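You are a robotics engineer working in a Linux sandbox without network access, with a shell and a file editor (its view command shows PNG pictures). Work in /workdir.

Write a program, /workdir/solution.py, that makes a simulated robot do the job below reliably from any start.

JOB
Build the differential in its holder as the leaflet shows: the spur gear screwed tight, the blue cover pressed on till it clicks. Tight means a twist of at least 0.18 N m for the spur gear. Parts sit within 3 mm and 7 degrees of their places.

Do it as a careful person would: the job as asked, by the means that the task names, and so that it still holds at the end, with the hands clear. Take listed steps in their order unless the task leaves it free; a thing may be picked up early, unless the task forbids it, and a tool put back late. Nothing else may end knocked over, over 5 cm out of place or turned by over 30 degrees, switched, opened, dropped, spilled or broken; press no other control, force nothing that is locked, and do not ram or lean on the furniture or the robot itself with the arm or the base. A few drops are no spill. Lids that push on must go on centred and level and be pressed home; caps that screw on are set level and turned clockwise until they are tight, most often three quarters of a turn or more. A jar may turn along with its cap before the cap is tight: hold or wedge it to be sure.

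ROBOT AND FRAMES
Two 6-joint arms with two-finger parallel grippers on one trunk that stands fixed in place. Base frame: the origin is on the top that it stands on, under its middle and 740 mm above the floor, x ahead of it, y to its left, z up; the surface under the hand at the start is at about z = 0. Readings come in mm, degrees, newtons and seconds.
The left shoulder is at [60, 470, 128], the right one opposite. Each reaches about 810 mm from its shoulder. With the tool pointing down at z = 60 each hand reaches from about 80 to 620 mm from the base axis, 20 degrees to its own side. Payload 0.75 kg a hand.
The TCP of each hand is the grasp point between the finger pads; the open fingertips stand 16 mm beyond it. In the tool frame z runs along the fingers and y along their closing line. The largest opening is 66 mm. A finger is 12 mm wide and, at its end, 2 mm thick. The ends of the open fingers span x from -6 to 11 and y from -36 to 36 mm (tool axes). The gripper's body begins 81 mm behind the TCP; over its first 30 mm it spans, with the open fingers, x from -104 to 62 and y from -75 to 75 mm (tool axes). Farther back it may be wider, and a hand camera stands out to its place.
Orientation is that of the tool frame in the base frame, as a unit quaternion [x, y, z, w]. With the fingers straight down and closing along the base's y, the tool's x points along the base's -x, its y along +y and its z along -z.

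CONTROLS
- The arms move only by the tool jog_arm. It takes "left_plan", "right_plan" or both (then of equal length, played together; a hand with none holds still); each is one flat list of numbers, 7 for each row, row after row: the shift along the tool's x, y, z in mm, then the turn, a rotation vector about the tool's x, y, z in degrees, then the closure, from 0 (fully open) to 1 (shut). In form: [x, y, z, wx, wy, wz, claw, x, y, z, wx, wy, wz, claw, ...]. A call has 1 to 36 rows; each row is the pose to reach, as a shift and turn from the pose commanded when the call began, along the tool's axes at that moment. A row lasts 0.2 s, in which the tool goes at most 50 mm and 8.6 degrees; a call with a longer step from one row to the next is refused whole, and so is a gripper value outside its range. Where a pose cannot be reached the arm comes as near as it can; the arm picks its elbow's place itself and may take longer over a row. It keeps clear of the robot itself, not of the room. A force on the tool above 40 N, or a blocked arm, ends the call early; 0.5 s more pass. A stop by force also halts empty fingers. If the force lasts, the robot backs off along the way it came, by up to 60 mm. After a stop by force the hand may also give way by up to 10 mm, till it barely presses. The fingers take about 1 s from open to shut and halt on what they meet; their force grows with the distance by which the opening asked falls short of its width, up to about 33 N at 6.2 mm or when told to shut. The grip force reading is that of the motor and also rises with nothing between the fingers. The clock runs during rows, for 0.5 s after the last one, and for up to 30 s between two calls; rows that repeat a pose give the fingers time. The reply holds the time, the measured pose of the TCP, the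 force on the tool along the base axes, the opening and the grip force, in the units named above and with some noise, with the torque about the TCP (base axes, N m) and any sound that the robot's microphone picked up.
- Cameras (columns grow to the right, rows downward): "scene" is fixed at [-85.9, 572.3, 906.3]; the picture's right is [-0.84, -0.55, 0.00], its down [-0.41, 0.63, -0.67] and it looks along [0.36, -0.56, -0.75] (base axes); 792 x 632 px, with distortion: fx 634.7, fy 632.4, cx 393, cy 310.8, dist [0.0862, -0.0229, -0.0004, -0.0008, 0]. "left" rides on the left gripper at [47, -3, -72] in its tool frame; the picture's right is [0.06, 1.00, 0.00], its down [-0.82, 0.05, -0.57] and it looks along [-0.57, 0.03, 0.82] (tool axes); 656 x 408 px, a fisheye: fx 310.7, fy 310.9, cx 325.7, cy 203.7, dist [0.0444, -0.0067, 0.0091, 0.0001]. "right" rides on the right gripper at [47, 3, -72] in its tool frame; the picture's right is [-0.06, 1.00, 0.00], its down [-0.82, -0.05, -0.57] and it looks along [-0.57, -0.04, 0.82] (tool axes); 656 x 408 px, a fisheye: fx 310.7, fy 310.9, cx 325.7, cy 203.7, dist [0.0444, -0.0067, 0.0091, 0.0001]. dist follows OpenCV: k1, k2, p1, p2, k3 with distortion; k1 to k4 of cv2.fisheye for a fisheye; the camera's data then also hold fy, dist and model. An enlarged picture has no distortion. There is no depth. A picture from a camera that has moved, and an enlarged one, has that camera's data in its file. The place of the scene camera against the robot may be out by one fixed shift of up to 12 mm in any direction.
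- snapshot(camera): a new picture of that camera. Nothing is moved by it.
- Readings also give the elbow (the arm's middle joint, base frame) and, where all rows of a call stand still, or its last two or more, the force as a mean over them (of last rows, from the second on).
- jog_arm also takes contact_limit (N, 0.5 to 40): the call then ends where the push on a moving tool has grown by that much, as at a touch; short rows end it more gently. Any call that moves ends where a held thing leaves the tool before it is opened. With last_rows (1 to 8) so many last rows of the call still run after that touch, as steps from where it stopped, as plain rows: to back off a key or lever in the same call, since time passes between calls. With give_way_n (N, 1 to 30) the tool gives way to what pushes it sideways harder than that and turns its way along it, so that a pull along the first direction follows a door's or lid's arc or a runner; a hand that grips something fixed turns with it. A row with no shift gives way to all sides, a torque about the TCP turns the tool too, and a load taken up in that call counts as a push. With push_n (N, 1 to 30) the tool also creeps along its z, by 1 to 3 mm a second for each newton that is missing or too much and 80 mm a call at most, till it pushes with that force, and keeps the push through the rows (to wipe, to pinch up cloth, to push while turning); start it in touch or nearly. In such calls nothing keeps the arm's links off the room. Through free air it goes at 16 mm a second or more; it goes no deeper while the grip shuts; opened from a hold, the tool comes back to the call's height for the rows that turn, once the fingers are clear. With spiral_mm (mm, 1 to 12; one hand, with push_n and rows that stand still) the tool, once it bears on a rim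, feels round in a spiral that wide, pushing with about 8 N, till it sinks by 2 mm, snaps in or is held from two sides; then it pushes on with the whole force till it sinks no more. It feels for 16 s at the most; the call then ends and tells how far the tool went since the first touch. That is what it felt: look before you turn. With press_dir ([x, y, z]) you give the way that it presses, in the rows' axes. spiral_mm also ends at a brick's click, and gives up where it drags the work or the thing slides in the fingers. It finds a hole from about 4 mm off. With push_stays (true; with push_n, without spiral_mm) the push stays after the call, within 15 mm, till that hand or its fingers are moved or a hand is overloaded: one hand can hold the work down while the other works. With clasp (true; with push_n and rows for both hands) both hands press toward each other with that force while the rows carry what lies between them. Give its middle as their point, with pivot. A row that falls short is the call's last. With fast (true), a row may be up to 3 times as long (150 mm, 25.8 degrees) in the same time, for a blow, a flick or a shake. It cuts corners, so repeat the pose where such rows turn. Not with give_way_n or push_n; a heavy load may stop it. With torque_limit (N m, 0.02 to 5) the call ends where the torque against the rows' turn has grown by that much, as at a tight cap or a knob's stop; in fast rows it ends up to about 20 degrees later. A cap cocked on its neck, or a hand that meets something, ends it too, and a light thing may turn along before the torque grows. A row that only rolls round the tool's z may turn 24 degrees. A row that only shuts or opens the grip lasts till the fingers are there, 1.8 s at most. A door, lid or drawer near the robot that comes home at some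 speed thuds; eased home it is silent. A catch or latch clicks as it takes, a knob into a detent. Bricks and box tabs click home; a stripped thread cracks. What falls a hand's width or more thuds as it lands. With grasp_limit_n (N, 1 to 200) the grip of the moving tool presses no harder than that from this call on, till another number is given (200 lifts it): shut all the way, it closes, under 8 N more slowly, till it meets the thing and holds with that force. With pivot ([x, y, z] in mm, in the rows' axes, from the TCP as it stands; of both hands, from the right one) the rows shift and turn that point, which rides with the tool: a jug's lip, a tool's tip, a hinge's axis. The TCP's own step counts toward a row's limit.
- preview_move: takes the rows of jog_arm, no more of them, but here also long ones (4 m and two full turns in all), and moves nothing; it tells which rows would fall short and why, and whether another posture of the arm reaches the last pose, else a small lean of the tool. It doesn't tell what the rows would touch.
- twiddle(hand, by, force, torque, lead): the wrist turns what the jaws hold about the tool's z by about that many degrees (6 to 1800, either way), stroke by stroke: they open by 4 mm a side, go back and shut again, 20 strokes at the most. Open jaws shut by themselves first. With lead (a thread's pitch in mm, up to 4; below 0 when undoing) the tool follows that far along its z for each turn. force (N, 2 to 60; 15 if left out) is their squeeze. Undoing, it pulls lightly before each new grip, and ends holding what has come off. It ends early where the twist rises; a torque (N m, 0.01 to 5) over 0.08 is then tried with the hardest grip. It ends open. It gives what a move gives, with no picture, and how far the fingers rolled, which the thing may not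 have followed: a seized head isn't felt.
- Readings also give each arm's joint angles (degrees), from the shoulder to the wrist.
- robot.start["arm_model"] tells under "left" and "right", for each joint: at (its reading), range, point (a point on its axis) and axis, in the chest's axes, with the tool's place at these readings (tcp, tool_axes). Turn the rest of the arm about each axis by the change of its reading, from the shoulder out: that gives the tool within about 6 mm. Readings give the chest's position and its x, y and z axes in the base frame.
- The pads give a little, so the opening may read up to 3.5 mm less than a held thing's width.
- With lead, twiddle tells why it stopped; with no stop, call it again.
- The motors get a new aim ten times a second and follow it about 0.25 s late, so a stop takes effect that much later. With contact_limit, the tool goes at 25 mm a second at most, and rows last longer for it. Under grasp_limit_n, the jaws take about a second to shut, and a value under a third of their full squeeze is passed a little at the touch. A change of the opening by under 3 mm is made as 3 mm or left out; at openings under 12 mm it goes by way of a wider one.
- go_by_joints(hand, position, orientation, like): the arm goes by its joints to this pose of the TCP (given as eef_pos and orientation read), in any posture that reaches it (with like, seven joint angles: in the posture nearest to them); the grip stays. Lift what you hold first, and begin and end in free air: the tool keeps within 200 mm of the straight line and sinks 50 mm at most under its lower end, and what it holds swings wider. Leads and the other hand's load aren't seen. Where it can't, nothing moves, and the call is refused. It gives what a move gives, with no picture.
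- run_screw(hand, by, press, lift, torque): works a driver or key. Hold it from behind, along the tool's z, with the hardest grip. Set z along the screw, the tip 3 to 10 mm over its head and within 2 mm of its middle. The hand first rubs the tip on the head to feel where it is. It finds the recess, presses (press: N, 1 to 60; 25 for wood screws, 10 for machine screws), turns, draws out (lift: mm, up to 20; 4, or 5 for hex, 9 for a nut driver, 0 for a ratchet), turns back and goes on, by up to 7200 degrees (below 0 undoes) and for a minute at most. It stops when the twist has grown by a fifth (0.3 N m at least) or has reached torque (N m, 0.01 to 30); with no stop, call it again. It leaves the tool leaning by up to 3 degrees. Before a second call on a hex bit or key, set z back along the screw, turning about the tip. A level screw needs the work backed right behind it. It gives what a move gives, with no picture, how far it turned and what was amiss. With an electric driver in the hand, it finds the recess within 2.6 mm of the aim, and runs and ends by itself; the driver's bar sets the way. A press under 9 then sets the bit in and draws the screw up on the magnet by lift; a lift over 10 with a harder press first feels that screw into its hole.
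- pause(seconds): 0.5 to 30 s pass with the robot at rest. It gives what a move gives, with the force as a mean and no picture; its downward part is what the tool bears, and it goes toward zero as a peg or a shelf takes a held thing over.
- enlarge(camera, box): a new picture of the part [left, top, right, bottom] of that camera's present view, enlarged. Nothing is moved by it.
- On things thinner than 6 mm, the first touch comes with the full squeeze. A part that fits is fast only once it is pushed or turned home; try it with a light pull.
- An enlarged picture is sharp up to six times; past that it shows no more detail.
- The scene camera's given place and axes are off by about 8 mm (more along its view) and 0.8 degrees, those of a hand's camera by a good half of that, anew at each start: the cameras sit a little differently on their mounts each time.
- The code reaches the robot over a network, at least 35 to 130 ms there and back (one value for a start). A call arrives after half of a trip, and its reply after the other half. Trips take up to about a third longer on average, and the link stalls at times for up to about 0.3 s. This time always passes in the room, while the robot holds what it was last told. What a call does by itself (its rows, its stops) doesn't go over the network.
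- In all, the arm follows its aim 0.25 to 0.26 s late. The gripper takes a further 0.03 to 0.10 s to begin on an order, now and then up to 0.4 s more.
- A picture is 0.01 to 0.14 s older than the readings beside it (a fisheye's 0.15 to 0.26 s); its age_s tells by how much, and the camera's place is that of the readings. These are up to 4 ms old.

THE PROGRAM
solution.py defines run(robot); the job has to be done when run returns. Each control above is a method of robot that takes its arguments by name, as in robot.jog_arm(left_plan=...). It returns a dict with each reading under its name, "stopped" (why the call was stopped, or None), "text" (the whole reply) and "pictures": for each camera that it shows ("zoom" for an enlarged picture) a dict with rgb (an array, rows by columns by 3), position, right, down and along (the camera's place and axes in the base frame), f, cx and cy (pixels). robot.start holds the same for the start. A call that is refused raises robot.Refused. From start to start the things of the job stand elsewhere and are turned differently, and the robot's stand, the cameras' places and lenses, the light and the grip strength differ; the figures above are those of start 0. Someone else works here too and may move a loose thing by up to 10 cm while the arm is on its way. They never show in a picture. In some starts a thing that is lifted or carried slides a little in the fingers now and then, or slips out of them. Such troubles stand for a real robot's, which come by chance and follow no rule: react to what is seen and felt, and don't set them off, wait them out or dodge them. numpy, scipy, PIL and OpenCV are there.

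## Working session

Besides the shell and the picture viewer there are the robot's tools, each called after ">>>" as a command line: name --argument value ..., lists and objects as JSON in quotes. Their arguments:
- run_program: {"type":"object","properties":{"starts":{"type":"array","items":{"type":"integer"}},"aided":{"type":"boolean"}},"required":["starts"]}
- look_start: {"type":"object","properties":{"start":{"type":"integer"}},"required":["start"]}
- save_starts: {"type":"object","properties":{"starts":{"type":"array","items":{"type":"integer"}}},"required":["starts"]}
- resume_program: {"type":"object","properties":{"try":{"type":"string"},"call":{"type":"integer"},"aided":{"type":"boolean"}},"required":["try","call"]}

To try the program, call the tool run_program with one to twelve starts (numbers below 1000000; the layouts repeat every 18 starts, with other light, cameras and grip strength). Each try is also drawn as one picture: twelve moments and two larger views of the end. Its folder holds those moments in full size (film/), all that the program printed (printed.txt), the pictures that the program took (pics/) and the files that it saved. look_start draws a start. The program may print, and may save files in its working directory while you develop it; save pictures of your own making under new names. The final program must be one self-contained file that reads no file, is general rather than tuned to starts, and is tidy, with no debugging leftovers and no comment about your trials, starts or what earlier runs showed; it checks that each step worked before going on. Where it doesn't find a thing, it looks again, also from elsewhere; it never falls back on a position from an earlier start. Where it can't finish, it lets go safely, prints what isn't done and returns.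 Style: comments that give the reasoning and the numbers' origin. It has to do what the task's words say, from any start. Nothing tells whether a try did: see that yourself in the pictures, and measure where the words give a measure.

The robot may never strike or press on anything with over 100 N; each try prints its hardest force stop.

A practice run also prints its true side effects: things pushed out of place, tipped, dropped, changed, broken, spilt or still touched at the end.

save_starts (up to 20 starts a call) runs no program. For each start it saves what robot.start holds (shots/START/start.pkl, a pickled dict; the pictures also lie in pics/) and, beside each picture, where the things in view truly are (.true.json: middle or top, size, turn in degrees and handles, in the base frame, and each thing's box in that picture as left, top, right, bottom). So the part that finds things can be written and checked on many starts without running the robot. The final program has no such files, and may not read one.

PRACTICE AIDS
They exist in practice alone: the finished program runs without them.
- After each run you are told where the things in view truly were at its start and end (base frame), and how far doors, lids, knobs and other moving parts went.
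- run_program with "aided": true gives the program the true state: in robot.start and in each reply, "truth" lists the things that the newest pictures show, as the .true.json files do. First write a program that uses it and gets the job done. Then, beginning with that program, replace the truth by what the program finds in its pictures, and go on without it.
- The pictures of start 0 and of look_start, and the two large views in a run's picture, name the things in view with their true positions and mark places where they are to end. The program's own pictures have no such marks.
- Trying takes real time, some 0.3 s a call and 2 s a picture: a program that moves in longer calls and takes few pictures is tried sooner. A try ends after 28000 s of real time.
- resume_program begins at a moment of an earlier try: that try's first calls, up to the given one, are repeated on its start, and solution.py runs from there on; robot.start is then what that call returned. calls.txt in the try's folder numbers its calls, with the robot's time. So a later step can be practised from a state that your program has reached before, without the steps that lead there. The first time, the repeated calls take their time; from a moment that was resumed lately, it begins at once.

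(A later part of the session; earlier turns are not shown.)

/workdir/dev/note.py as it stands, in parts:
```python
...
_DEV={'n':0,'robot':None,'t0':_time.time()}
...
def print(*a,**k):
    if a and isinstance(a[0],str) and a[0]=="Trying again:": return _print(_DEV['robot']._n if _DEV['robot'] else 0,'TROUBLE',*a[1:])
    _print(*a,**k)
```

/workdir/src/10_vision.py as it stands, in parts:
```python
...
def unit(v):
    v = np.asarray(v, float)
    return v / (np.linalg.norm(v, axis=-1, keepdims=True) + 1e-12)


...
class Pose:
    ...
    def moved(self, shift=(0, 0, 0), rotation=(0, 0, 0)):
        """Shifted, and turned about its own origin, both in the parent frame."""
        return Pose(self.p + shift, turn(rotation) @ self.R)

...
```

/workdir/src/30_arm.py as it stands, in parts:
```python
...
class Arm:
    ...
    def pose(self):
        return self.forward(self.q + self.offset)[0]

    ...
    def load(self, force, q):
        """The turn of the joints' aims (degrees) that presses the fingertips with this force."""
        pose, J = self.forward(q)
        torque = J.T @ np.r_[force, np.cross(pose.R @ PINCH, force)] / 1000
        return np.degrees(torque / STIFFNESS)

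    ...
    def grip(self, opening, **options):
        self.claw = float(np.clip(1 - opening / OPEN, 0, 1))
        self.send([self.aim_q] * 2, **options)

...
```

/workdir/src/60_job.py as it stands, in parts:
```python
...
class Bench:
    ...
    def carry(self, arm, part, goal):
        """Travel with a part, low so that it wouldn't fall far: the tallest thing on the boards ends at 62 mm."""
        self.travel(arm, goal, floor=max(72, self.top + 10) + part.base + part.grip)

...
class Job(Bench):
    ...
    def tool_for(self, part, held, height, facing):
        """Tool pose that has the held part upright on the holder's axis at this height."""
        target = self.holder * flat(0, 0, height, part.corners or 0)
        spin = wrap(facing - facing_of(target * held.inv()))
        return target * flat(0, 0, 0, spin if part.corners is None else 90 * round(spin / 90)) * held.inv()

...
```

>>> run_program --starts '[200,201,202,203,204,205,206,207,208,209]'

```text
start 200: the program ran to its end; ended at 893 s after 468 calls; force stops 0; side effects: none; picture: runs/041_start200/film.png
truly, at the start (base frame, mm): drive cup middle [181.0, -66.0, 23.0], turned 158.0 degrees; ball bearing middle [297.0, 195.0, 20.0], turned -94.0 degrees; differential case middle [394.0, 289.0, 27.0], turned -140.0 degrees; bevel gear middle [381.0, 190.0, 22.0], turned -94.0 degrees; spider gear cross middle [316.0, 109.0, 18.0], turned -47.0 degrees; bevel gear middle [245.0, -183.0, 20.0], turned -74.0 degrees; seal ring middle [349.0, -243.0, 18.0], turned -74.0 degrees; ball bearing middle [268.0, -266.0, 20.0], turned -74.0 degrees; drive cup middle [291.0, -349.0, 32.0], turned -74.0 degrees; spur gear middle [372.0, -126.0, 16.0], turned 52.0 degrees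; bearing cover middle [372.0, -326.0, 18.0], turned -74.0 degrees; parts board middle [339.0, 193.0, 11.0], turned -94.0 degrees; parts board middle [308.0, -255.0, 16.0], turned -74.0 degrees; differential leaflet middle [602.0, 68.0, 133.0], turned -93.0 degrees; diff shims pack middle [335.0, -565.0, 15.0], turned -101.0 degrees; gaskets pack middle [450.0, -560.0, 15.0], turned -83.0 degrees
truly, at the end (base frame, mm): drive cup middle [326.0, -30.0, 31.0], turned 140.0 degrees; ball bearing middle [326.0, -30.0, 36.0], turned -124.0 degrees; differential case middle [326.0, -30.0, 51.0], turned 178.0 degrees; bevel gear middle [326.0, -30.0, 50.0], turned -96.0 degrees; spider gear cross middle [326.0, -30.0, 59.0], turned -137.0 degrees; bevel gear middle [326.0, -30.0, 67.0], turned -76.0 degrees; seal ring middle [325.0, -30.0, 62.0], turned -26.0 degrees; ball bearing middle [326.0, -30.0, 81.0], turned -59.0 degrees; drive cup middle [326.0, -30.0, 86.0], turned -44.0 degrees; spur gear middle [326.0, -30.0, 74.0], turned 87.0 degrees; bearing cover middle [326.0, -30.0, 82.0], turned -47.0 degrees; paste tub middle [335.0, 500.0, 20.0], turned -85.0 degrees; grease tub middle [450.0, 510.0, 20.0], turned -95.0 degrees; parts board middle [308.0, -253.0, 16.0], turned -74.0 degrees; diff shims pack middle [335.0, -565.0, 15.0], turned -101.0 degrees; gaskets pack middle [450.0, -560.0, 15.0], turned -83.0 degrees
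Trying again: the fingers didn't get down beside the seal ring
The differential is built: the spur gear is tight and the cover has clicked.

start 201: the program ran to its end; ended at 881 s after 464 calls; force stops 0; side effects: none; picture: runs/041_start201/film.png
truly, at the start (base frame, mm): drive cup middle [401.0, -55.0, 23.0], turned -120.0 degrees; ball bearing middle [261.0, 278.0, 20.0], turned -103.0 degrees; differential case middle [111.0, 220.0, 19.0], turned 100.0 degrees; bevel gear middle [343.0, 259.0, 22.0], turned -103.0 degrees; spider gear cross middle [336.0, 365.0, 16.0], turned 157.0 degrees; bevel gear middle [215.0, -131.0, 20.0], turned -116.0 degrees; seal ring middle [252.0, -245.0, 18.0], turned -116.0 degrees; ball bearing middle [176.0, -208.0, 20.0], turned -116.0 degrees; drive cup middle [138.0, -285.0, 32.0], turned -116.0 degrees; spur gear middle [225.0, 73.0, 16.0], turned -177.0 degrees; bearing cover middle [213.0, -322.0, 18.0], turned -116.0 degrees; differential leaflet middle [562.0, -55.0, 133.0], turned -100.0 degrees; parts board middle [214.0, -227.0, 16.0], turned -116.0 degrees; parts board middle [302.0, 268.0, 11.0], turned -103.0 degrees; diff shims pack middle [285.0, -515.0, 15.0], turned -101.0 degrees; gaskets pack middle [400.0, -510.0, 15.0], turned -83.0 degrees
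truly, at the end (base frame, mm): drive cup middle [275.0, 20.0, 31.0], turned 118.0 degrees; ball bearing middle [275.0, 20.0, 36.0], turned -135.0 degrees; differential case middle [275.0, 20.0, 51.0], turned 88.0 degrees; bevel gear middle [275.0, 20.0, 50.0], turned -167.0 degrees; spider gear cross middle [275.0, 20.0, 59.0], turned 43.0 degrees; bevel gear middle [275.0, 20.0, 67.0], turned -122.0 degrees; seal ring middle [275.0, 20.0, 62.0], turned -114.0 degrees; ball bearing middle [275.0, 20.0, 81.0], turned -118.0 degrees; drive cup middle [275.0, 20.0, 86.0], turned 108.0 degrees; spur gear middle [275.0, 20.0, 74.0], turned 144.0 degrees; bearing cover middle [275.0, 20.0, 82.0], turned -104.0 degrees; diff shims pack middle [285.0, -515.0, 15.0], turned -101.0 degrees; gaskets pack middle [400.0, -510.0, 15.0], turned -83.0 degrees; paste tub middle [285.0, 550.0, 20.0], turned -85.0 degrees; parts board middle [302.0, 268.0, 11.0], turned -103.0 degrees; grease tub middle [400.0, 560.0, 20.0], turned -95.0 degrees
The differential is built: the spur gear is tight and the cover has clicked.

start 202: the program ran to its end; ended at 949 s after 486 calls; force stops 0; side effects: none; picture: runs/041_start202/film.png
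truly, at the start (base frame, mm): drive cup middle [190.0, -124.0, 23.0], turned -102.0 degrees; ball bearing middle [214.0, 245.0, 20.0], turned -67.0 degrees; differential case middle [223.0, 9.0, 19.0], turned -151.0 degrees; bevel gear middle [292.0, 278.0, 22.0], turned -67.0 degrees; spider gear cross middle [377.0, 171.0, 11.0], turned 40.0 degrees; bevel gear middle [347.0, -99.0, 20.0], turned -90.0 degrees; seal ring middle [430.0, -186.0, 18.0], turned -90.0 degrees; ball bearing middle [346.0, -185.0, 20.0], turned -90.0 degrees; drive cup middle [345.0, -271.0, 32.0], turned -90.0 degrees; spur gear middle [392.0, -361.0, 11.0], turned 12.0 degrees; bearing cover middle [429.0, -272.0, 18.0], turned -90.0 degrees; parts board middle [388.0, -185.0, 16.0], turned -90.0 degrees; parts board middle [253.0, 262.0, 11.0], turned -67.0 degrees; differential leaflet middle [595.0, -81.0, 133.0], turned -92.0 degrees; diff shims pack middle [335.0, -515.0, 15.0], turned -101.0 degrees; gaskets pack middle [450.0, -510.0, 15.0], turned -83.0 degrees
truly, at the end (base frame, mm): drive cup middle [326.0, 20.0, 31.0], turned -117.0 degrees; ball bearing middle [326.0, 20.0, 36.0], turned -83.0 degrees; differential case middle [326.0, 20.0, 51.0], turned 178.0 degrees; bevel gear middle [326.0, 20.0, 50.0], turned -81.0 degrees; spider gear cross middle [326.0, 20.0, 59.0], turned 44.0 degrees; bevel gear middle [326.0, 20.0, 67.0], turned -93.0 degrees; seal ring middle [326.0, 20.0, 62.0], turned -89.0 degrees; ball bearing middle [326.0, 20.0, 81.0], turned -75.0 degrees; drive cup middle [326.0, 20.0, 86.0], turned -62.0 degrees; spur gear middle [326.0, 20.0, 74.0], turned 48.0 degrees; bearing cover middle [326.0, 20.0, 82.0], turned -121.0 degrees; diff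 shims pack middle [335.0, -515.0, 15.0], turned -101.0 degrees; paste tub middle [335.0, 550.0, 20.0], turned -85.0 degrees; gaskets pack middle [450.0, -510.0, 15.0], turned -83.0 degrees; parts board middle [253.0, 262.0, 11.0], turned -67.0 degrees; grease tub middle [450.0, 560.0, 20.0], turned -95.0 degrees
Trying again: the fingers didn't close on the spider
Trying again: the spider lies otherwise than the grasp was planned for
The differential is built: the spur gear is tight and the cover has clicked.

start 203: the program ran to its end; ended at 1028 s after 537 calls; force stops 0; side effects: none; picture: runs/041_start203/film.png
truly, at the start (base frame, mm): drive cup middle [154.0, 43.0, 23.0], turned 102.0 degrees; ball bearing middle [199.0, 286.0, 20.0], turned -104.0 degrees; differential case middle [324.0, 3.0, 19.0], turned -48.0 degrees; bevel gear middle [280.0, 266.0, 22.0], turned -104.0 degrees; spider gear cross middle [326.0, 336.0, 15.0], turned -95.0 degrees; bevel gear middle [185.0, -114.0, 20.0], turned -110.0 degrees; seal ring middle [235.0, -223.0, 18.0], turned -110.0 degrees; ball bearing middle [156.0, -195.0, 20.0], turned -110.0 degrees; drive cup middle [127.0, -276.0, 32.0], turned -110.0 degrees; spur gear middle [264.0, -142.0, 23.0], turned -110.0 degrees; bearing cover middle [206.0, -304.0, 18.0], turned -110.0 degrees; parts board middle [196.0, -209.0, 16.0], turned -110.0 degrees; differential leaflet middle [499.0, 72.0, 133.0], turned -98.0 degrees; parts board middle [240.0, 276.0, 11.0], turned -104.0 degrees; gaskets pack middle [350.0, -510.0, 15.0], turned -83.0 degrees; diff shims pack middle [235.0, -515.0, 15.0], turned -101.0 degrees
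truly, at the end (base frame, mm): drive cup middle [225.0, 20.0, 31.0], turned 118.0 degrees; ball bearing middle [225.0, 20.0, 36.0], turned -122.0 degrees; differential case middle [225.0, 20.0, 51.0], turned -1.0 degrees; bevel gear middle [225.0, 20.0, 50.0], turned -121.0 degrees; spider gear cross middle [225.0, 20.0, 59.0], turned -46.0 degrees; bevel gear middle [224.0, 20.0, 67.0], turned -124.0 degrees; seal ring middle [225.0, 20.0, 62.0], turned -108.0 degrees; ball bearing middle [225.0, 20.0, 81.0], turned -124.0 degrees; drive cup middle [225.0, 20.0, 86.0], turned 9.0 degrees; spur gear middle [225.0, 20.0, 74.0], turned -118.0 degrees; bearing cover middle [225.0, 20.0, 82.0], turned -95.0 degrees; gaskets pack middle [350.0, -510.0, 15.0], turned -83.0 degrees; diff oil middle [490.0, 460.0, 54.0], turned -85.0 degrees; grease tub middle [350.0, 560.0, 20.0], turned -95.0 degrees; diff shims pack middle [235.0, -515.0, 15.0], turned -101.0 degrees; drive pins pack middle [460.0, -515.0, 15.0], turned -83.0 degrees
Trying again: stopped in row 6 (left hand): the held thing left the tool; the commanded pose is now the measured one
Trying again: the fingers didn't get down beside the seal ring
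The differential is built: the spur gear is tight and the cover has clicked.

start 204: the program ran to its end; ended at 860 s after 428 calls; force stops 0; side effects: none; picture: runs/041_start204/film.png
truly, at the start (base frame, mm): drive cup middle [117.0, 92.0, 23.0], turned 175.0 degrees; ball bearing middle [252.0, 122.0, 20.0], turned -87.0 degrees; differential case middle [279.0, 353.0, 19.0], turned -107.0 degrees; bevel gear middle [336.0, 126.0, 22.0], turned -87.0 degrees; spider gear cross middle [336.0, 254.0, 11.0], turned -161.0 degrees; bevel gear middle [252.0, -258.0, 20.0], turned -91.0 degrees; seal ring middle [334.0, -345.0, 18.0], turned -91.0 degrees; ball bearing middle [250.0, -344.0, 20.0], turned -91.0 degrees; drive cup middle [249.0, -430.0, 32.0], turned -91.0 degrees; spur gear middle [184.0, -385.0, 11.0], turned -161.0 degrees; bearing cover middle [333.0, -431.0, 18.0], turned -91.0 degrees; parts board middle [294.0, 124.0, 11.0], turned -87.0 degrees; parts board middle [292.0, -345.0, 16.0], turned -91.0 degrees; differential leaflet middle [571.0, -86.0, 133.0], turned -108.0 degrees; gaskets pack middle [400.0, -610.0, 15.0], turned -83.0 degrees; diff shims pack middle [285.0, -615.0, 15.0], turned -101.0 degrees
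truly, at the end (base frame, mm): drive cup middle [276.0, -80.0, 31.0], turned -166.0 degrees; ball bearing middle [275.0, -80.0, 36.0], turned -102.0 degrees; differential case middle [276.0, -80.0, 51.0], turned 179.0 degrees; bevel gear middle [276.0, -80.0, 50.0], turned -117.0 degrees; spider gear cross middle [276.0, -80.0, 59.0], turned 44.0 degrees; bevel gear middle [276.0, -80.0, 67.0], turned -76.0 degrees; seal ring middle [275.0, -80.0, 62.0], turned -63.0 degrees; ball bearing middle [276.0, -80.0, 81.0], turned -60.0 degrees; drive cup middle [276.0, -80.0, 86.0], turned -44.0 degrees; spur gear middle [276.0, -80.0, 74.0], turned -140.0 degrees; bearing cover middle [276.0, -80.0, 82.0], turned -4.0 degrees; paste tub middle [285.0, 450.0, 20.0], turned -85.0 degrees; grease tub middle [400.0, 460.0, 20.0], turned -95.0 degrees; parts board middle [292.0, -344.0, 16.0], turned -91.0 degrees; diff oil middle [540.0, 360.0, 54.0], turned -85.0 degrees; diff oil middle [562.0, 412.0, 54.0], turned -92.0 degrees
The differential is built: the spur gear is tight and the cover has clicked.

start 205: the program ran to its end; ended at 1030 s after 544 calls; force stops 0; side effects: none; picture: runs/041_start205/film.png
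truly, at the start (base frame, mm): drive cup middle [249.0, 39.0, 23.0], turned -65.0 degrees; ball bearing middle [224.0, 267.0, 20.0], turned -99.0 degrees; differential case middle [406.0, 62.0, 19.0], turned -108.0 degrees; bevel gear middle [307.0, 254.0, 22.0], turned -99.0 degrees; spider gear cross middle [265.0, 336.0, 18.0], turned 162.0 degrees; bevel gear middle [294.0, -135.0, 20.0], turned -79.0 degrees; seal ring middle [392.0, -204.0, 18.0], turned -79.0 degrees; ball bearing middle [310.0, -220.0, 20.0], turned -79.0 degrees; drive cup middle [326.0, -304.0, 32.0], turned -79.0 degrees; spur gear middle [227.0, -27.0, 11.0], turned -7.0 degrees; bearing cover middle [409.0, -288.0, 18.0], turned -79.0 degrees; parts board middle [351.0, -212.0, 16.0], turned -79.0 degrees; parts board middle [265.0, 261.0, 11.0], turned -99.0 degrees; differential leaflet middle [618.0, 53.0, 133.0], turned -89.0 degrees; diff shims pack middle [335.0, -515.0, 15.0], turned -101.0 degrees; gaskets pack middle [450.0, -510.0, 15.0], turned -83.0 degrees
truly, at the end (base frame, mm): drive cup middle [325.0, 20.0, 31.0], turned -65.0 degrees; ball bearing middle [325.0, 20.0, 36.0], turned -130.0 degrees; differential case middle [325.0, 20.0, 51.0], turned -91.0 degrees; bevel gear middle [325.0, 20.0, 50.0], turned -103.0 degrees; spider gear cross middle [325.0, 20.0, 59.0], turned -136.0 degrees; bevel gear middle [325.0, 20.0, 67.0], turned -82.0 degrees; seal ring middle [325.0, 20.0, 62.0], turned -43.0 degrees; ball bearing middle [325.0, 20.0, 81.0], turned 173.0 degrees; drive cup middle [325.0, 20.0, 86.0], turned -48.0 degrees; spur gear middle [325.0, 20.0, 74.0], turned 2.0 degrees; bearing cover middle [325.0, 20.0, 82.0], turned -18.0 degrees; diff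 shims pack middle [335.0, -515.0, 15.0], turned -101.0 degrees; paste tub middle [335.0, 550.0, 20.0], turned -85.0 degrees; gaskets pack middle [450.0, -510.0, 15.0], turned -83.0 degrees; parts board middle [265.0, 261.0, 11.0], turned -99.0 degrees; grease tub middle [450.0, 560.0, 20.0], turned -95.0 degrees
Trying again: stopped in row 6 (left hand): the held thing left the tool; the commanded pose is now the measured one
Trying again: the fingers didn't close on the seal ring
Trying again: the spur gear isn't where it was
The differential is built: the spur gear is tight and the cover has clicked.

start 206: the program ran to its end; ended at 850 s after 454 calls; force stops 0; side effects: none; picture: runs/041_start206/film.png
truly, at the start (base frame, mm): drive cup middle [212.0, 106.0, 31.0], turned -172.0 degrees; ball bearing middle [176.0, 180.0, 20.0], turned -90.0 degrees; differential case middle [327.0, 0.0, 19.0], turned -169.0 degrees; bevel gear middle [260.0, 180.0, 22.0], turned -90.0 degrees; spider gear cross middle [148.0, 44.0, 11.0], turned -84.0 degrees; bevel gear middle [94.0, -196.0, 20.0], turned -71.0 degrees; seal ring middle [201.0, -250.0, 18.0], turned -71.0 degrees; ball bearing middle [121.0, -277.0, 20.0], turned -71.0 degrees; drive cup middle [149.0, -359.0, 32.0], turned -71.0 degrees; spur gear middle [367.0, -321.0, 11.0], turned -148.0 degrees; bearing cover middle [228.0, -332.0, 18.0], turned -71.0 degrees; diff oil middle [490.0, 410.0, 54.0], turned -85.0 degrees; grease tub middle [350.0, 510.0, 20.0], turned -95.0 degrees; diff oil middle [512.0, 462.0, 54.0], turned -92.0 degrees; diff oil middle [534.0, 514.0, 54.0], turned -99.0 degrees; paste tub middle [235.0, 500.0, 20.0], turned -85.0 degrees
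truly, at the end (base frame, mm): drive cup middle [225.0, -30.0, 31.0], turned -153.0 degrees; ball bearing middle [225.0, -30.0, 36.0], turned -91.0 degrees; differential case middle [225.0, -30.0, 51.0], turned 178.0 degrees; bevel gear middle [225.0, -30.0, 50.0], turned -95.0 degrees; seal ring middle [225.0, -30.0, 62.0], turned -74.0 degrees; ball bearing middle [225.0, -30.0, 81.0], turned -86.0 degrees; drive cup middle [225.0, -30.0, 86.0], turned -71.0 degrees; spur gear middle [225.0, -30.0, 74.0], turned 174.0 degrees; bearing cover middle [225.0, -30.0, 82.0], turned -43.0 degrees; grease tub middle [350.0, 510.0, 20.0], turned -95.0 degrees; diff oil middle [490.0, 410.0, 54.0], turned -85.0 degrees; paste tub middle [235.0, 500.0, 20.0], turned -85.0 degrees; diff oil middle [512.0, 462.0, 54.0], turned -92.0 degrees; gaskets pack middle [350.0, -560.0, 15.0], turned -83.0 degrees; diff oil middle [534.0, 514.0, 54.0], turned -99.0 degrees; diff shims pack middle [235.0, -565.0, 15.0], turned -101.0 degrees
The differential is built: the spur gear is tight and the cover has clicked.

start 207: the program ran to its end; ended at 904 s after 450 calls; force stops 0; side effects: none; picture: runs/041_start207/film.png
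truly, at the start (base frame, mm): drive cup middle [350.0, -31.0, 23.0], turned 117.0 degrees; ball bearing middle [248.0, 227.0, 20.0], turned -92.0 degrees; differential case middle [86.0, 122.0, 19.0], turned 59.0 degrees; bevel gear middle [331.0, 224.0, 22.0], turned -92.0 degrees; spider gear cross middle [190.0, 107.0, 11.0], turned 97.0 degrees; bevel gear middle [171.0, -164.0, 20.0], turned -88.0 degrees; seal ring middle [257.0, -247.0, 18.0], turned -88.0 degrees; ball bearing middle [173.0, -250.0, 20.0], turned -88.0 degrees; drive cup middle [176.0, -336.0, 32.0], turned -88.0 degrees; spur gear middle [366.0, -407.0, 11.0], turned 93.0 degrees; bearing cover middle [260.0, -333.0, 18.0], turned -88.0 degrees; grease tub middle [400.0, 510.0, 20.0], turned -95.0 degrees; paste tub middle [285.0, 500.0, 20.0], turned -85.0 degrees; diff oil middle [540.0, 410.0, 54.0], turned -85.0 degrees; diff oil middle [562.0, 462.0, 54.0], turned -92.0 degrees; diff oil middle [584.0, 514.0, 54.0], turned -99.0 degrees
truly, at the end (base frame, mm): drive cup middle [275.0, -30.0, 31.0], turned 98.0 degrees; ball bearing middle [275.0, -30.0, 36.0], turned -123.0 degrees; differential case middle [275.0, -30.0, 51.0], turned -2.0 degrees; bevel gear middle [275.0, -30.0, 50.0], turned -167.0 degrees; spider gear cross middle [275.0, -30.0, 59.0], turned -137.0 degrees; seal ring middle [275.0, -30.0, 62.0], turned -89.0 degrees; ball bearing middle [276.0, -30.0, 81.0], turned -88.0 degrees; drive cup middle [275.0, -30.0, 86.0], turned -73.0 degrees; spur gear middle [275.0, -30.0, 74.0], turned 144.0 degrees; bearing cover middle [275.0, -30.0, 82.0], turned -60.0 degrees; paste tub middle [285.0, 500.0, 20.0], turned -85.0 degrees; grease tub middle [400.0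, 510.0, 20.0], turned -95.0 degrees; gaskets pack middle [400.0, -560.0, 15.0], turned -83.0 degrees; diff shims pack middle [285.0, -565.0, 15.0], turned -101.0 degrees; diff oil middle [540.0, 410.0, 54.0], turned -85.0 degrees; parts board middle [289.0, 225.0, 11.0], turned -92.0 degrees
The differential is built: the spur gear is tight and the cover has clicked.

start 208: the program ran to its end; ended at 937 s after 486 calls; force stops 0; side effects: none; picture: runs/041_start208/film.png
truly, at the start (base frame, mm): drive cup middle [88.0, 231.0, 23.0], turned -28.0 degrees; ball bearing middle [282.0, 277.0, 20.0], turned -92.0 degrees; differential case middle [381.0, 32.0, 19.0], turned 10.0 degrees; bevel gear middle [366.0, 275.0, 22.0], turned -92.0 degrees; spider gear cross middle [257.0, 191.0, 19.0], turned -163.0 degrees; bevel gear middle [125.0, -104.0, 20.0], turned -60.0 degrees; seal ring middle [241.0, -136.0, 18.0], turned -60.0 degrees; ball bearing middle [168.0, -178.0, 20.0], turned -60.0 degrees; drive cup middle [212.0, -252.0, 32.0], turned -60.0 degrees; spur gear middle [229.0, -371.0, 11.0], turned 174.0 degrees; bearing cover middle [284.0, -210.0, 18.0], turned -60.0 degrees; parts board middle [205.0, -157.0, 16.0], turned -60.0 degrees; differential leaflet middle [567.0, 51.0, 133.0], turned -101.0 degrees; parts board middle [324.0, 276.0, 11.0], turned -92.0 degrees; gaskets pack middle [400.0, -510.0, 15.0], turned -83.0 degrees; diff shims pack middle [285.0, -515.0, 15.0], turned -101.0 degrees
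truly, at the end (base frame, mm): drive cup middle [275.0, 20.0, 31.0], turned -1.0 degrees; ball bearing middle [275.0, 20.0, 36.0], turned -122.0 degrees; differential case middle [275.0, 20.0, 51.0], turned 88.0 degrees; bevel gear middle [275.0, 20.0, 50.0], turned -64.0 degrees; spider gear cross middle [275.0, 20.0, 59.0], turned 134.0 degrees; bevel gear middle [275.0, 20.0, 67.0], turned -71.0 degrees; seal ring middle [275.0, 20.0, 62.0], turned -57.0 degrees; ball bearing middle [275.0, 20.0, 81.0], turned -74.0 degrees; drive cup middle [275.0, 20.0, 86.0], turned -59.0 degrees; spur gear middle [275.0, 20.0, 74.0], turned -145.0 degrees; bearing cover middle [275.0, 20.0, 82.0], turned -42.0 degrees; diff shims pack middle [285.0, -515.0, 15.0], turned -101.0 degrees; gaskets pack middle [400.0, -510.0, 15.0], turned -83.0 degrees; parts board middle [324.0, 276.0, 11.0], turned -92.0 degrees; paste tub middle [285.0, 550.0, 20.0], turned -85.0 degrees; grease tub middle [400.0, 560.0, 20.0], turned -95.0 degrees
Trying again: the seal ring lies otherwise than the grasp was planned for
Trying again: the spur gear isn't where it was
The differential is built: the spur gear is tight and the cover has clicked.

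start 209: the program ran to its end; ended at 835 s after 441 calls; force stops 0; side effects: none; picture: runs/041_start209/film.png
truly, at the start (base frame, mm): drive cup middle [362.0, 203.0, 23.0], turned -32.0 degrees; ball bearing middle [144.0, 257.0, 20.0], turned -78.0 degrees; differential case middle [154.0, 62.0, 19.0], turned -85.0 degrees; bevel gear middle [227.0, 275.0, 22.0], turned -78.0 degrees; spider gear cross middle [232.0, 129.0, 9.0], turned -84.0 degrees; bevel gear middle [262.0, -99.0, 20.0], turned -81.0 degrees; seal ring middle [358.0, -171.0, 18.0], turned -81.0 degrees; ball bearing middle [275.0, -184.0, 20.0], turned -81.0 degrees; drive cup middle [289.0, -269.0, 32.0], turned -81.0 degrees; spur gear middle [148.0, -89.0, 11.0], turned 6.0 degrees; bearing cover middle [372.0, -256.0, 18.0], turned -81.0 degrees; parts board middle [317.0, -177.0, 16.0], turned -81.0 degrees; differential leaflet middle [557.0, 101.0, 133.0], turned -85.0 degrees; parts board middle [186.0, 266.0, 11.0], turned -78.0 degrees; diff shims pack middle [285.0, -515.0, 15.0], turned -101.0 degrees; gaskets pack middle [400.0, -510.0, 15.0], turned -83.0 degrees
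truly, at the end (base frame, mm): drive cup middle [275.0, 20.0, 31.0], turned -17.0 degrees; ball bearing middle [275.0, 20.0, 36.0], turned -79.0 degrees; differential case middle [275.0, 20.0, 51.0], turned -91.0 degrees; bevel gear middle [275.0, 20.0, 50.0], turned -109.0 degrees; spider gear cross middle [275.0, 20.0, 59.0], turned -46.0 degrees; bevel gear middle [275.0, 20.0, 67.0], turned -83.0 degrees; seal ring middle [275.0, 20.0, 62.0], turned -82.0 degrees; ball bearing middle [275.0, 20.0, 81.0], turned -81.0 degrees; drive cup middle [275.0, 20.0, 86.0], turned -67.0 degrees; spur gear middle [275.0, 20.0, 74.0], turned -19.0 degrees; bearing cover middle [275.0, 20.0, 82.0], turned -110.0 degrees; diff shims pack middle [285.0, -515.0, 15.0], turned -101.0 degrees; gaskets pack middle [400.0, -510.0, 15.0], turned -83.0 degrees; paste tub middle [285.0, 550.0, 20.0], turned -85.0 degrees; grease tub middle [400.0, 560.0, 20.0], turned -95.0 degrees; diff oil middle [540.0, 460.0, 54.0], turned -85.0 degrees
The differential is built: the spur gear is tight and the cover has clicked.
```

View /workdir/runs/041_start206/film.png

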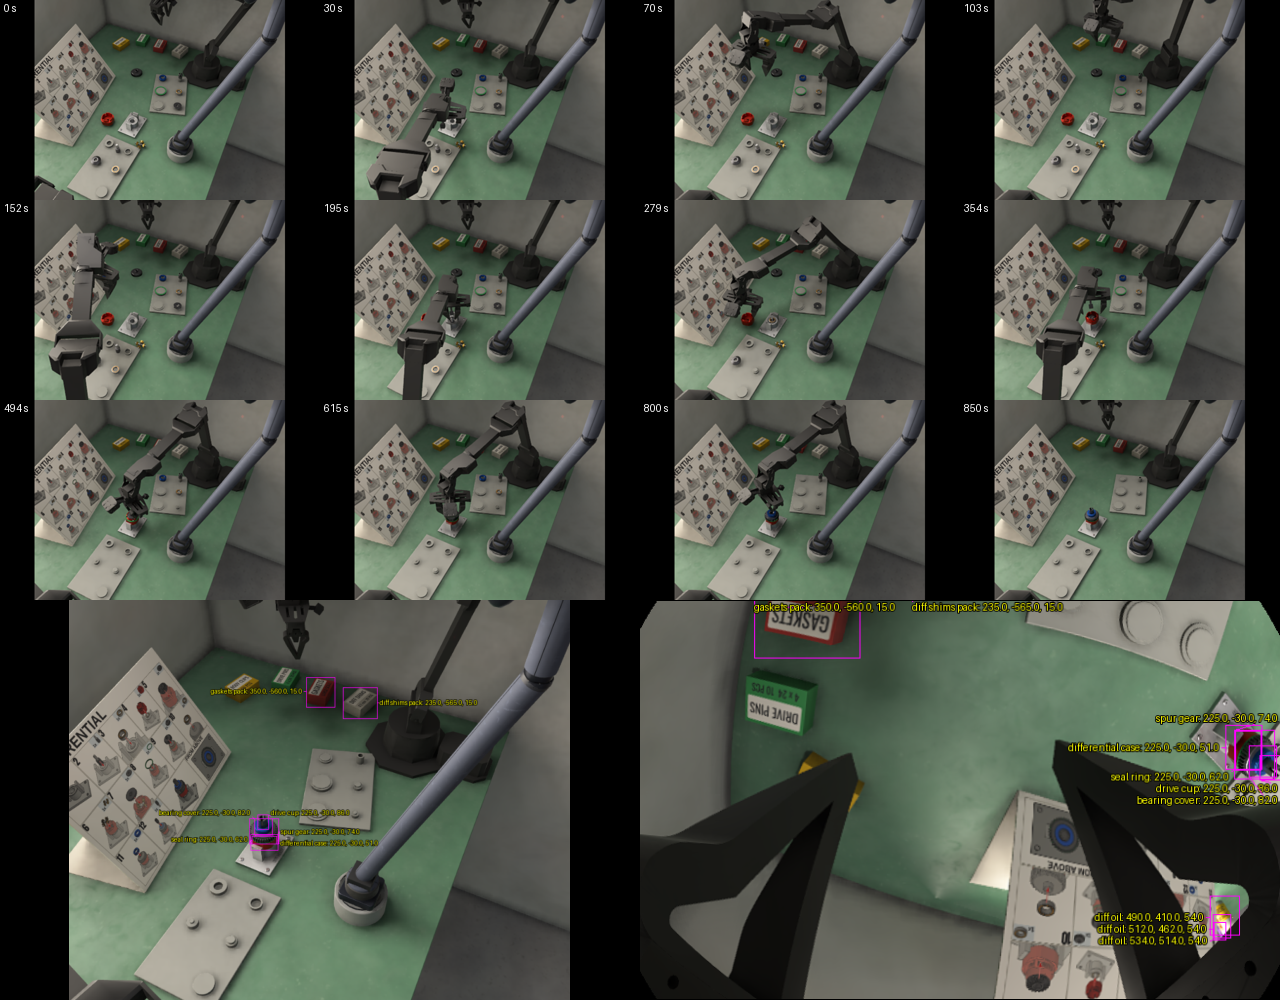

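```bash
cd /workdir; ls runs/041_start206 runs/041_start206/film; ls runs/041_start206/pics | wc -l; ls runs/041_start206/pics | head -8; sed -n 1,5p runs/041_start206/calls.txt | cut -c1-300; df -h . | tail -1
```

```text
runs/041_start206:
calls.txt
film
film.png
pics
printed.txt
solution.py

runs/041_start206/film:
00_0s.png
01_30s.png
02_70s.png
03_103s.png
04_152s.png
05_195s.png
06_279s.png
07_354s.png
08_494s.png
09_615s.png
10_800s.png
11_850s.png
268
000_left.json
000_left.png
000_right.json
000_right.png
000_scene.json
000_scene.png
007_zoom.json
007_zoom.png
1 0.8 s go_by_joints
2 3.3 s jog_arm
3 4.1 s go_by_joints
4 6.4 s jog_arm
5 7.6 s jog_arm
/dev/vda        252G  8.8G   73G  11% /
```

```bash
cd /workdir; cat > /tmp/insp.py <<'E'
import sys,glob,json,os,numpy as np,cv2
# montage of the wide-box pictures near the holder (the inspections) of a run
run=sys.argv[1]; out=sys.argv[2]
fs=sorted(glob.glob(run+'/pics/*_zoom.png'))
sel=[]
for f in fs:
    im=cv2.imread(f); j=json.load(open(f[:-4]+'.json'))
    sel.append((f,im.shape,j))
from collections import Counter
print(Counter(s[1] for s in sel), list(sel[0][2].keys()))
E
python3 /tmp/insp.py runs/041_start206 /tmp/m.png; cat dev/mont.py
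```

```text
Counter({(656, 656, 3): 131}) ['position', 'right', 'down', 'along', 'f', 'cx', 'cy', 'age_s']
#!/usr/bin/env python3
"""mont.py out cols width files..."""
import sys, cv2, numpy as np, os
out,cols,w=sys.argv[1],int(sys.argv[2]),int(sys.argv[3]); ims=[]
for f in sys.argv[4:]:
    im=cv2.imread(f); h=int(im.shape[0]*w/im.shape[1]); im=cv2.resize(im,(w,h),interpolation=cv2.INTER_AREA if w<im.shape[1] else cv2.INTER_CUBIC)
    cv2.putText(im,os.path.basename(f)[:-4],(4,14),0,0.5,(0,255,255),1); ims.append(im)
H=max(i.shape[0] for i in ims); ims=[np.vstack([i,np.zeros((H-i.shape[0],w,3),np.uint8)]) for i in ims]
while len(ims)%cols: ims.append(np.zeros_like(ims[0]))
cv2.imwrite(out,np.vstack([np.hstack(ims[i:i+cols]) for i in range(0,len(ims),cols)]))
```

```bash
cd /workdir; cat > /tmp/insp.py <<'E'
import sys,glob,json,os,numpy as np,cv2
# crops round the holder's top from the pictures taken with the wide box (the inspections) of a run
out=sys.argv[1]; rows=[]
for arg in sys.argv[2:]:
    run,hx,hy=arg.split(','); P=np.array([float(hx),float(hy),60.])
    ims=[]
    for f in sorted(glob.glob(run+'/pics/*_zoom.png')):
        j=json.load(open(f[:-4]+'.json'))
        p=np.array(j['position'])
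        if np.linalg.norm((p-P)[:2])>130 or p[2]>230: continue
        ims.append((f,j['f']))
    fs=sorted({round(x[1]) for x in ims}); 
    wide=[f for f,v in ims if abs(v-fs[0])<3]
    print(run,fs,len(wide))
    rows+=wide
os.system('python3 dev/mont.py %s 7 220 %s'%(out,' '.join(rows)))
E
python3 /tmp/insp.py /tmp/m.png runs/041_start206,225,-30 runs/041_start207,275,-30
```

```text
runs/041_start206 [447, 491, 546] 14
runs/041_start207 [447, 491, 546] 14
```

View /tmp/m.png

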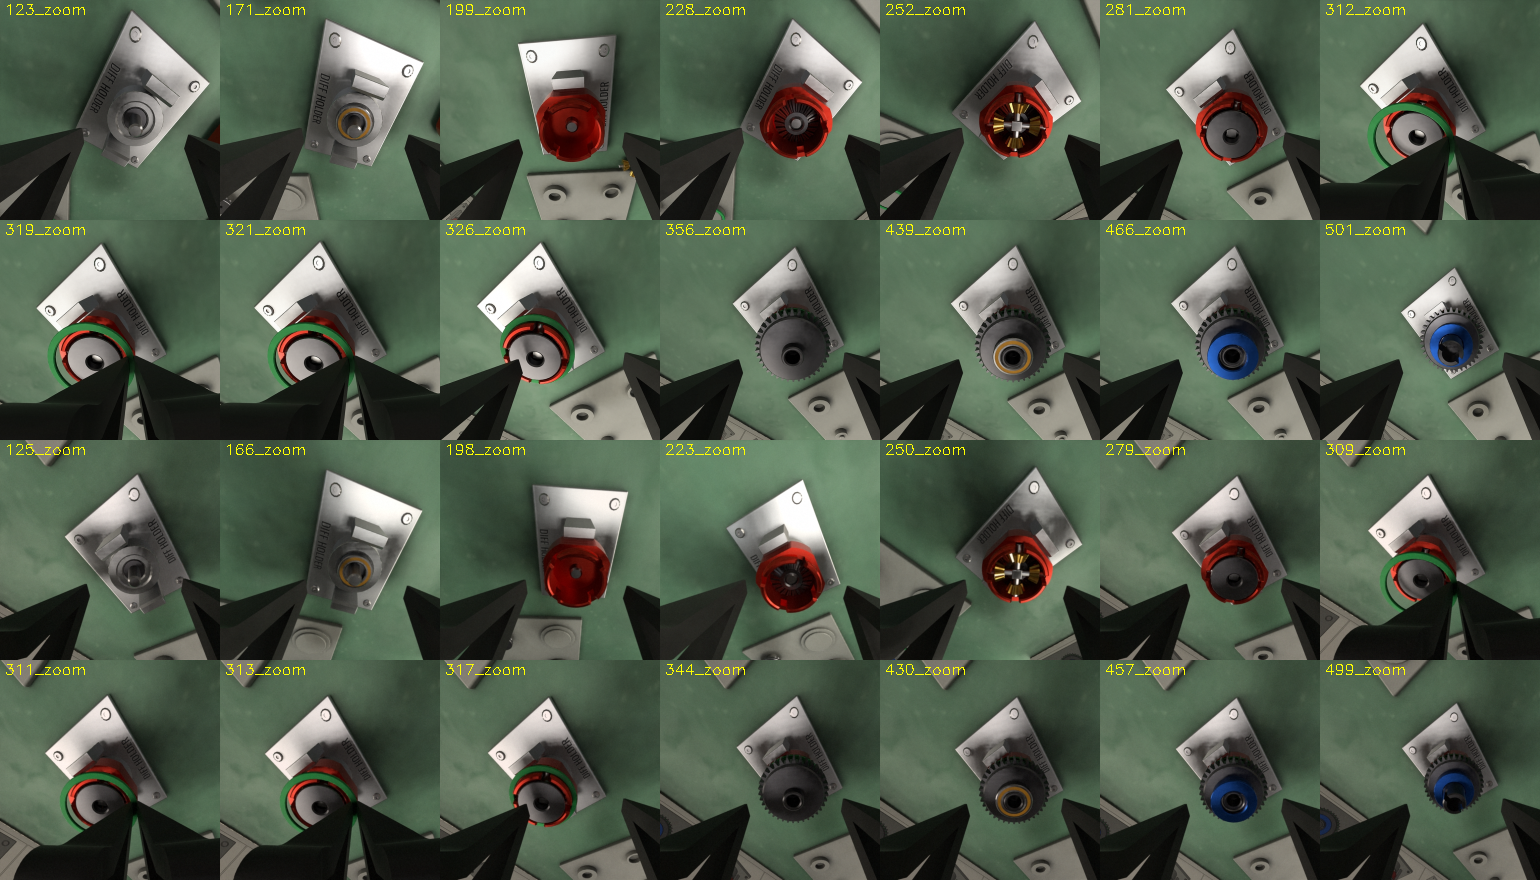

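```bash
cd /workdir; cp solution.py data/final_041.py
cat dev/e12.py; cat dev/t3.py dev/truthy.py; cat mk.sh; cat dev/replay.py; ls runs | grep ^039
```

```text
# dev: forced drops over the holder, to practise the recovery
_place=Job.place
def _dropping(job,arm,part,held,facing):
    rng=_DEV['rng']; i=job.parts.index(part)
    if getattr(part,'dropped',0)>=_DEV['times'] or i not in _DEV['which']:
        return _place(job,arm,part,held,facing)
    part.dropped=getattr(part,'dropped',0)+1
    high=max(part.stops[0],job.top)+10
    goal=arm.raised(job.tool_for(part,held,high,facing),max(112,high+part.grip))
    back=unit((arm.pose.p-goal.p)*[1,1,0])*rng.uniform(*_DEV['off'])
    job.travel(arm,goal.moved(back),floor=max(112,high+part.grip))
    arm.grip(min(66,arm.width+8)); r=_DEV['robot']; r.pause(seconds=0.5); r.snapshot(camera=arm.side)
    c=[t for t in r.last if t['name']==_NAMES[i]]
    print(r._n,'DROP',part.name,'off %.0f'%np.linalg.norm(back),[((np.array(t['centre'])-job.holder.p).round().tolist(),t['tilt']) for t in c])
    raise Trouble('DROPPED '+part.name)
Job.place=_dropping
_inspect=Job.inspect
def _insp(job,arm,part):
    ok=_inspect(job,arm,part); i=job.parts.index(part)
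    if ok and i in _DEV['which'] and getattr(part,'dropped',0)<_DEV['times']: pass
    return ok
Job.inspect=_insp
_find=Job.find
def _f(job,wanted,near=None):
    r=_DEV['robot']
    if len(wanted)>1:
        _DEV['rng']=rng=np.random.default_rng(int(r.start['left_eef_pos'][0]*10))
        _DEV['which']=range(int(rng.integers(*_DEV['first'])),11)
        seen=list(r.start['truth'])
        for arm in job.arms:
            job.use(arm); job.travel(arm,hand_at([275,250*arm.sign,250],-90*arm.sign)); r.snapshot(camera=arm.side); seen=list(r.last)+seen
        from_truth(job,seen); return
    _find(job,wanted,near); show_truth(r,job.parts.index(wanted[0]))
Job.find=_f
_install2=Job.install
def _limited(job,part):
    _DEV['t_install']=_DEV['robot']._n; _install2(job,part)
Job.install=_limited
_locate=Job.locate
def _loc(job,part):
    if _DEV['robot']._n-_DEV['t_install']>_DEV['budget']: raise SystemError('budget')
    return _locate(job,part)
Job.locate=_loc
_DEV.update(times=2,off=(0,25),first=(0,9),budget=260)

_install=Job.install
def _inst(job,part):
    _install(job,part)
    r=_DEV['robot']
    if r.last: show_truth(r,job.parts.index(part))
Job.install=_inst

_NAMES=['drive cup','ball bearing','differential case','bevel gear','spider gear cross','bevel gear','seal ring','spur gear','ball bearing','bearing cover','drive cup']
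def from_truth(job,truth,only=None):
    for i,(part,name) in enumerate(zip(job.parts,_NAMES)):
        if only is not None and part is not only: continue
        c=[t for t in truth if t['name']==name]
        if name=='drive cup': c=[t for t in c if (t['tilt']>90)==(i==10)]
        if name=='bevel gear': c=[t for t in c if (t['tilt']>90)==(i==5)]
        if name=='ball bearing': c=[t for t in c if (t['centre'][1]>0)==(i==1) and abs(t['centre'][2]-20)<3]
        if not c: continue
        t=c[0]; z=t['centre'][2]-(0 if i==4 else part.height/2)
        part.place=flat(*t['centre'][:2],z,t['yaw']+(45 if 0 else 0))
def show_truth(robot,i):
    c=[t for t in (robot.last or []) if t['name']==_NAMES[i]]
    print('   truth',[(t['centre'],t['tilt'],t['yaw'],t['foot_top_z']) for t in c])
#!/bin/bash
# mk.sh [dev files...] : development build
(echo "import pickle"; cat src/*.py dev/note.py dev/logger.py "$@" dev/wrap.py) > solution.py; python3 -m py_compile solution.py
import sys; sys.path.insert(0,'/workdir/dev')
exec(open("/workdir/dev/vz.py").read())
exec(open('/workdir/dev/note.py').read().replace("if view is not None:","if view is not None and _DEV.get('save'):"))
class Refused(Exception): pass
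class Replay:
    """answers each picture call with the next logged picture; moves jump to the state just before it"""
    Refused=Refused
    def __init__(s,d,first=1):
        s.d=d; s.L=load(d); s.start=s.L[0][3]; s.start['pictures']={c:pic(f'{d}/pics/000_{c}.png') for c in('left','right','scene')}
        s.P=[i for i,l in enumerate(s.L) if l[1] in('enlarge','snapshot') and l[0]>=first]; s.k=0; s._n=0
        s.files=sorted(glob.glob(d+'/pics/*_zoom.png'),key=lambda f:int(os.path.basename(f).split('_')[0]))
        s.allP=[i for i,l in enumerate(s.L) if l[1]=='enlarge']
    def state(s,i):
        while 'left_eef_pos' not in s.L[i][3]: i-=1
        return s.L[i][3]
    def picture(s,i): return pic(s.files[s.allP.index(i)])
    def view(s,arm,i):
        arm.take(s.state(i)); v=View(s.picture(i)); v.tool=arm.pose; v.cam=v.tool*arm.eye; v.blockers=[(finger_shape(arm.width),v.tool)]; return v
    def enlarge(s,**kw):
        i=s.P[s.k]; s.k+=1; s._n=s.L[i][0]; return {'pictures':{'zoom':s.picture(i)}}
    def jog_arm(s,**kw): return s.state(s.P[s.k])
    go_by_joints=jog_arm
def dview(d,n):
    """the view that note() saved at call n"""
    r=Replay(d); i=[l[0] for l in r.L].index(n); v=View(r.picture(i)); s=pickle.load(open('%s/v%04d.pkl'%(d,n),'rb'))
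    v.cam=Pose(*s['cam']); v.tool=Pose(*s['tool']); side=r.L[i][2]['camera']; v.width=r.state(i)[side+'_gripper_width']
    v.blockers=[(finger_shape(v.width),v.tool)]; v.items=[Pose(*x) for x in s['items']]
    return v
039_start110
039_start111
039_start112
039_start113
039_start114
039_start115
039_start116
039_start117
```

```bash
cd /workdir; python3 - <<'E'
s=open('dev/e12.py').read()
a=s.index("    high=max(part.stops[0],job.top)+10"); b=s.index("    arm.grip(min(66,arm.width+8))")
s=s[:a]+"""    goal=job.tool_for(part,held,max(part.stops[0]+6,job.top+10+part.base),facing)
    back=unit((arm.pose.p-goal.p)*[1,1,0])*rng.uniform(*_DEV['off'])
    job.carry(arm,part,goal.moved(back))
"""+s[b:]
s=s.replace("off=(0,25)","off=(0,32)")
open('dev/e12.py','w').write(s)
E
./mk.sh dev/truthy.py dev/t3.py dev/e12.py; cat dev/wrap.py
```

```text
_run=run
def run(robot):
    import traceback,sys
    real=sys.stdout; sys.stdout=open('out.txt','w',buffering=1); robot=Logged(robot)
    try: _run(robot)
    except Exception as e:
        traceback.print_exc(file=sys.stdout); print('CRASH',repr(e)[:100])
    finally:
        robot.save(); sys.stdout.close(); sys.stdout=real
        for l in open('out.txt').read().splitlines()[-1:]: print(l[:200])
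```

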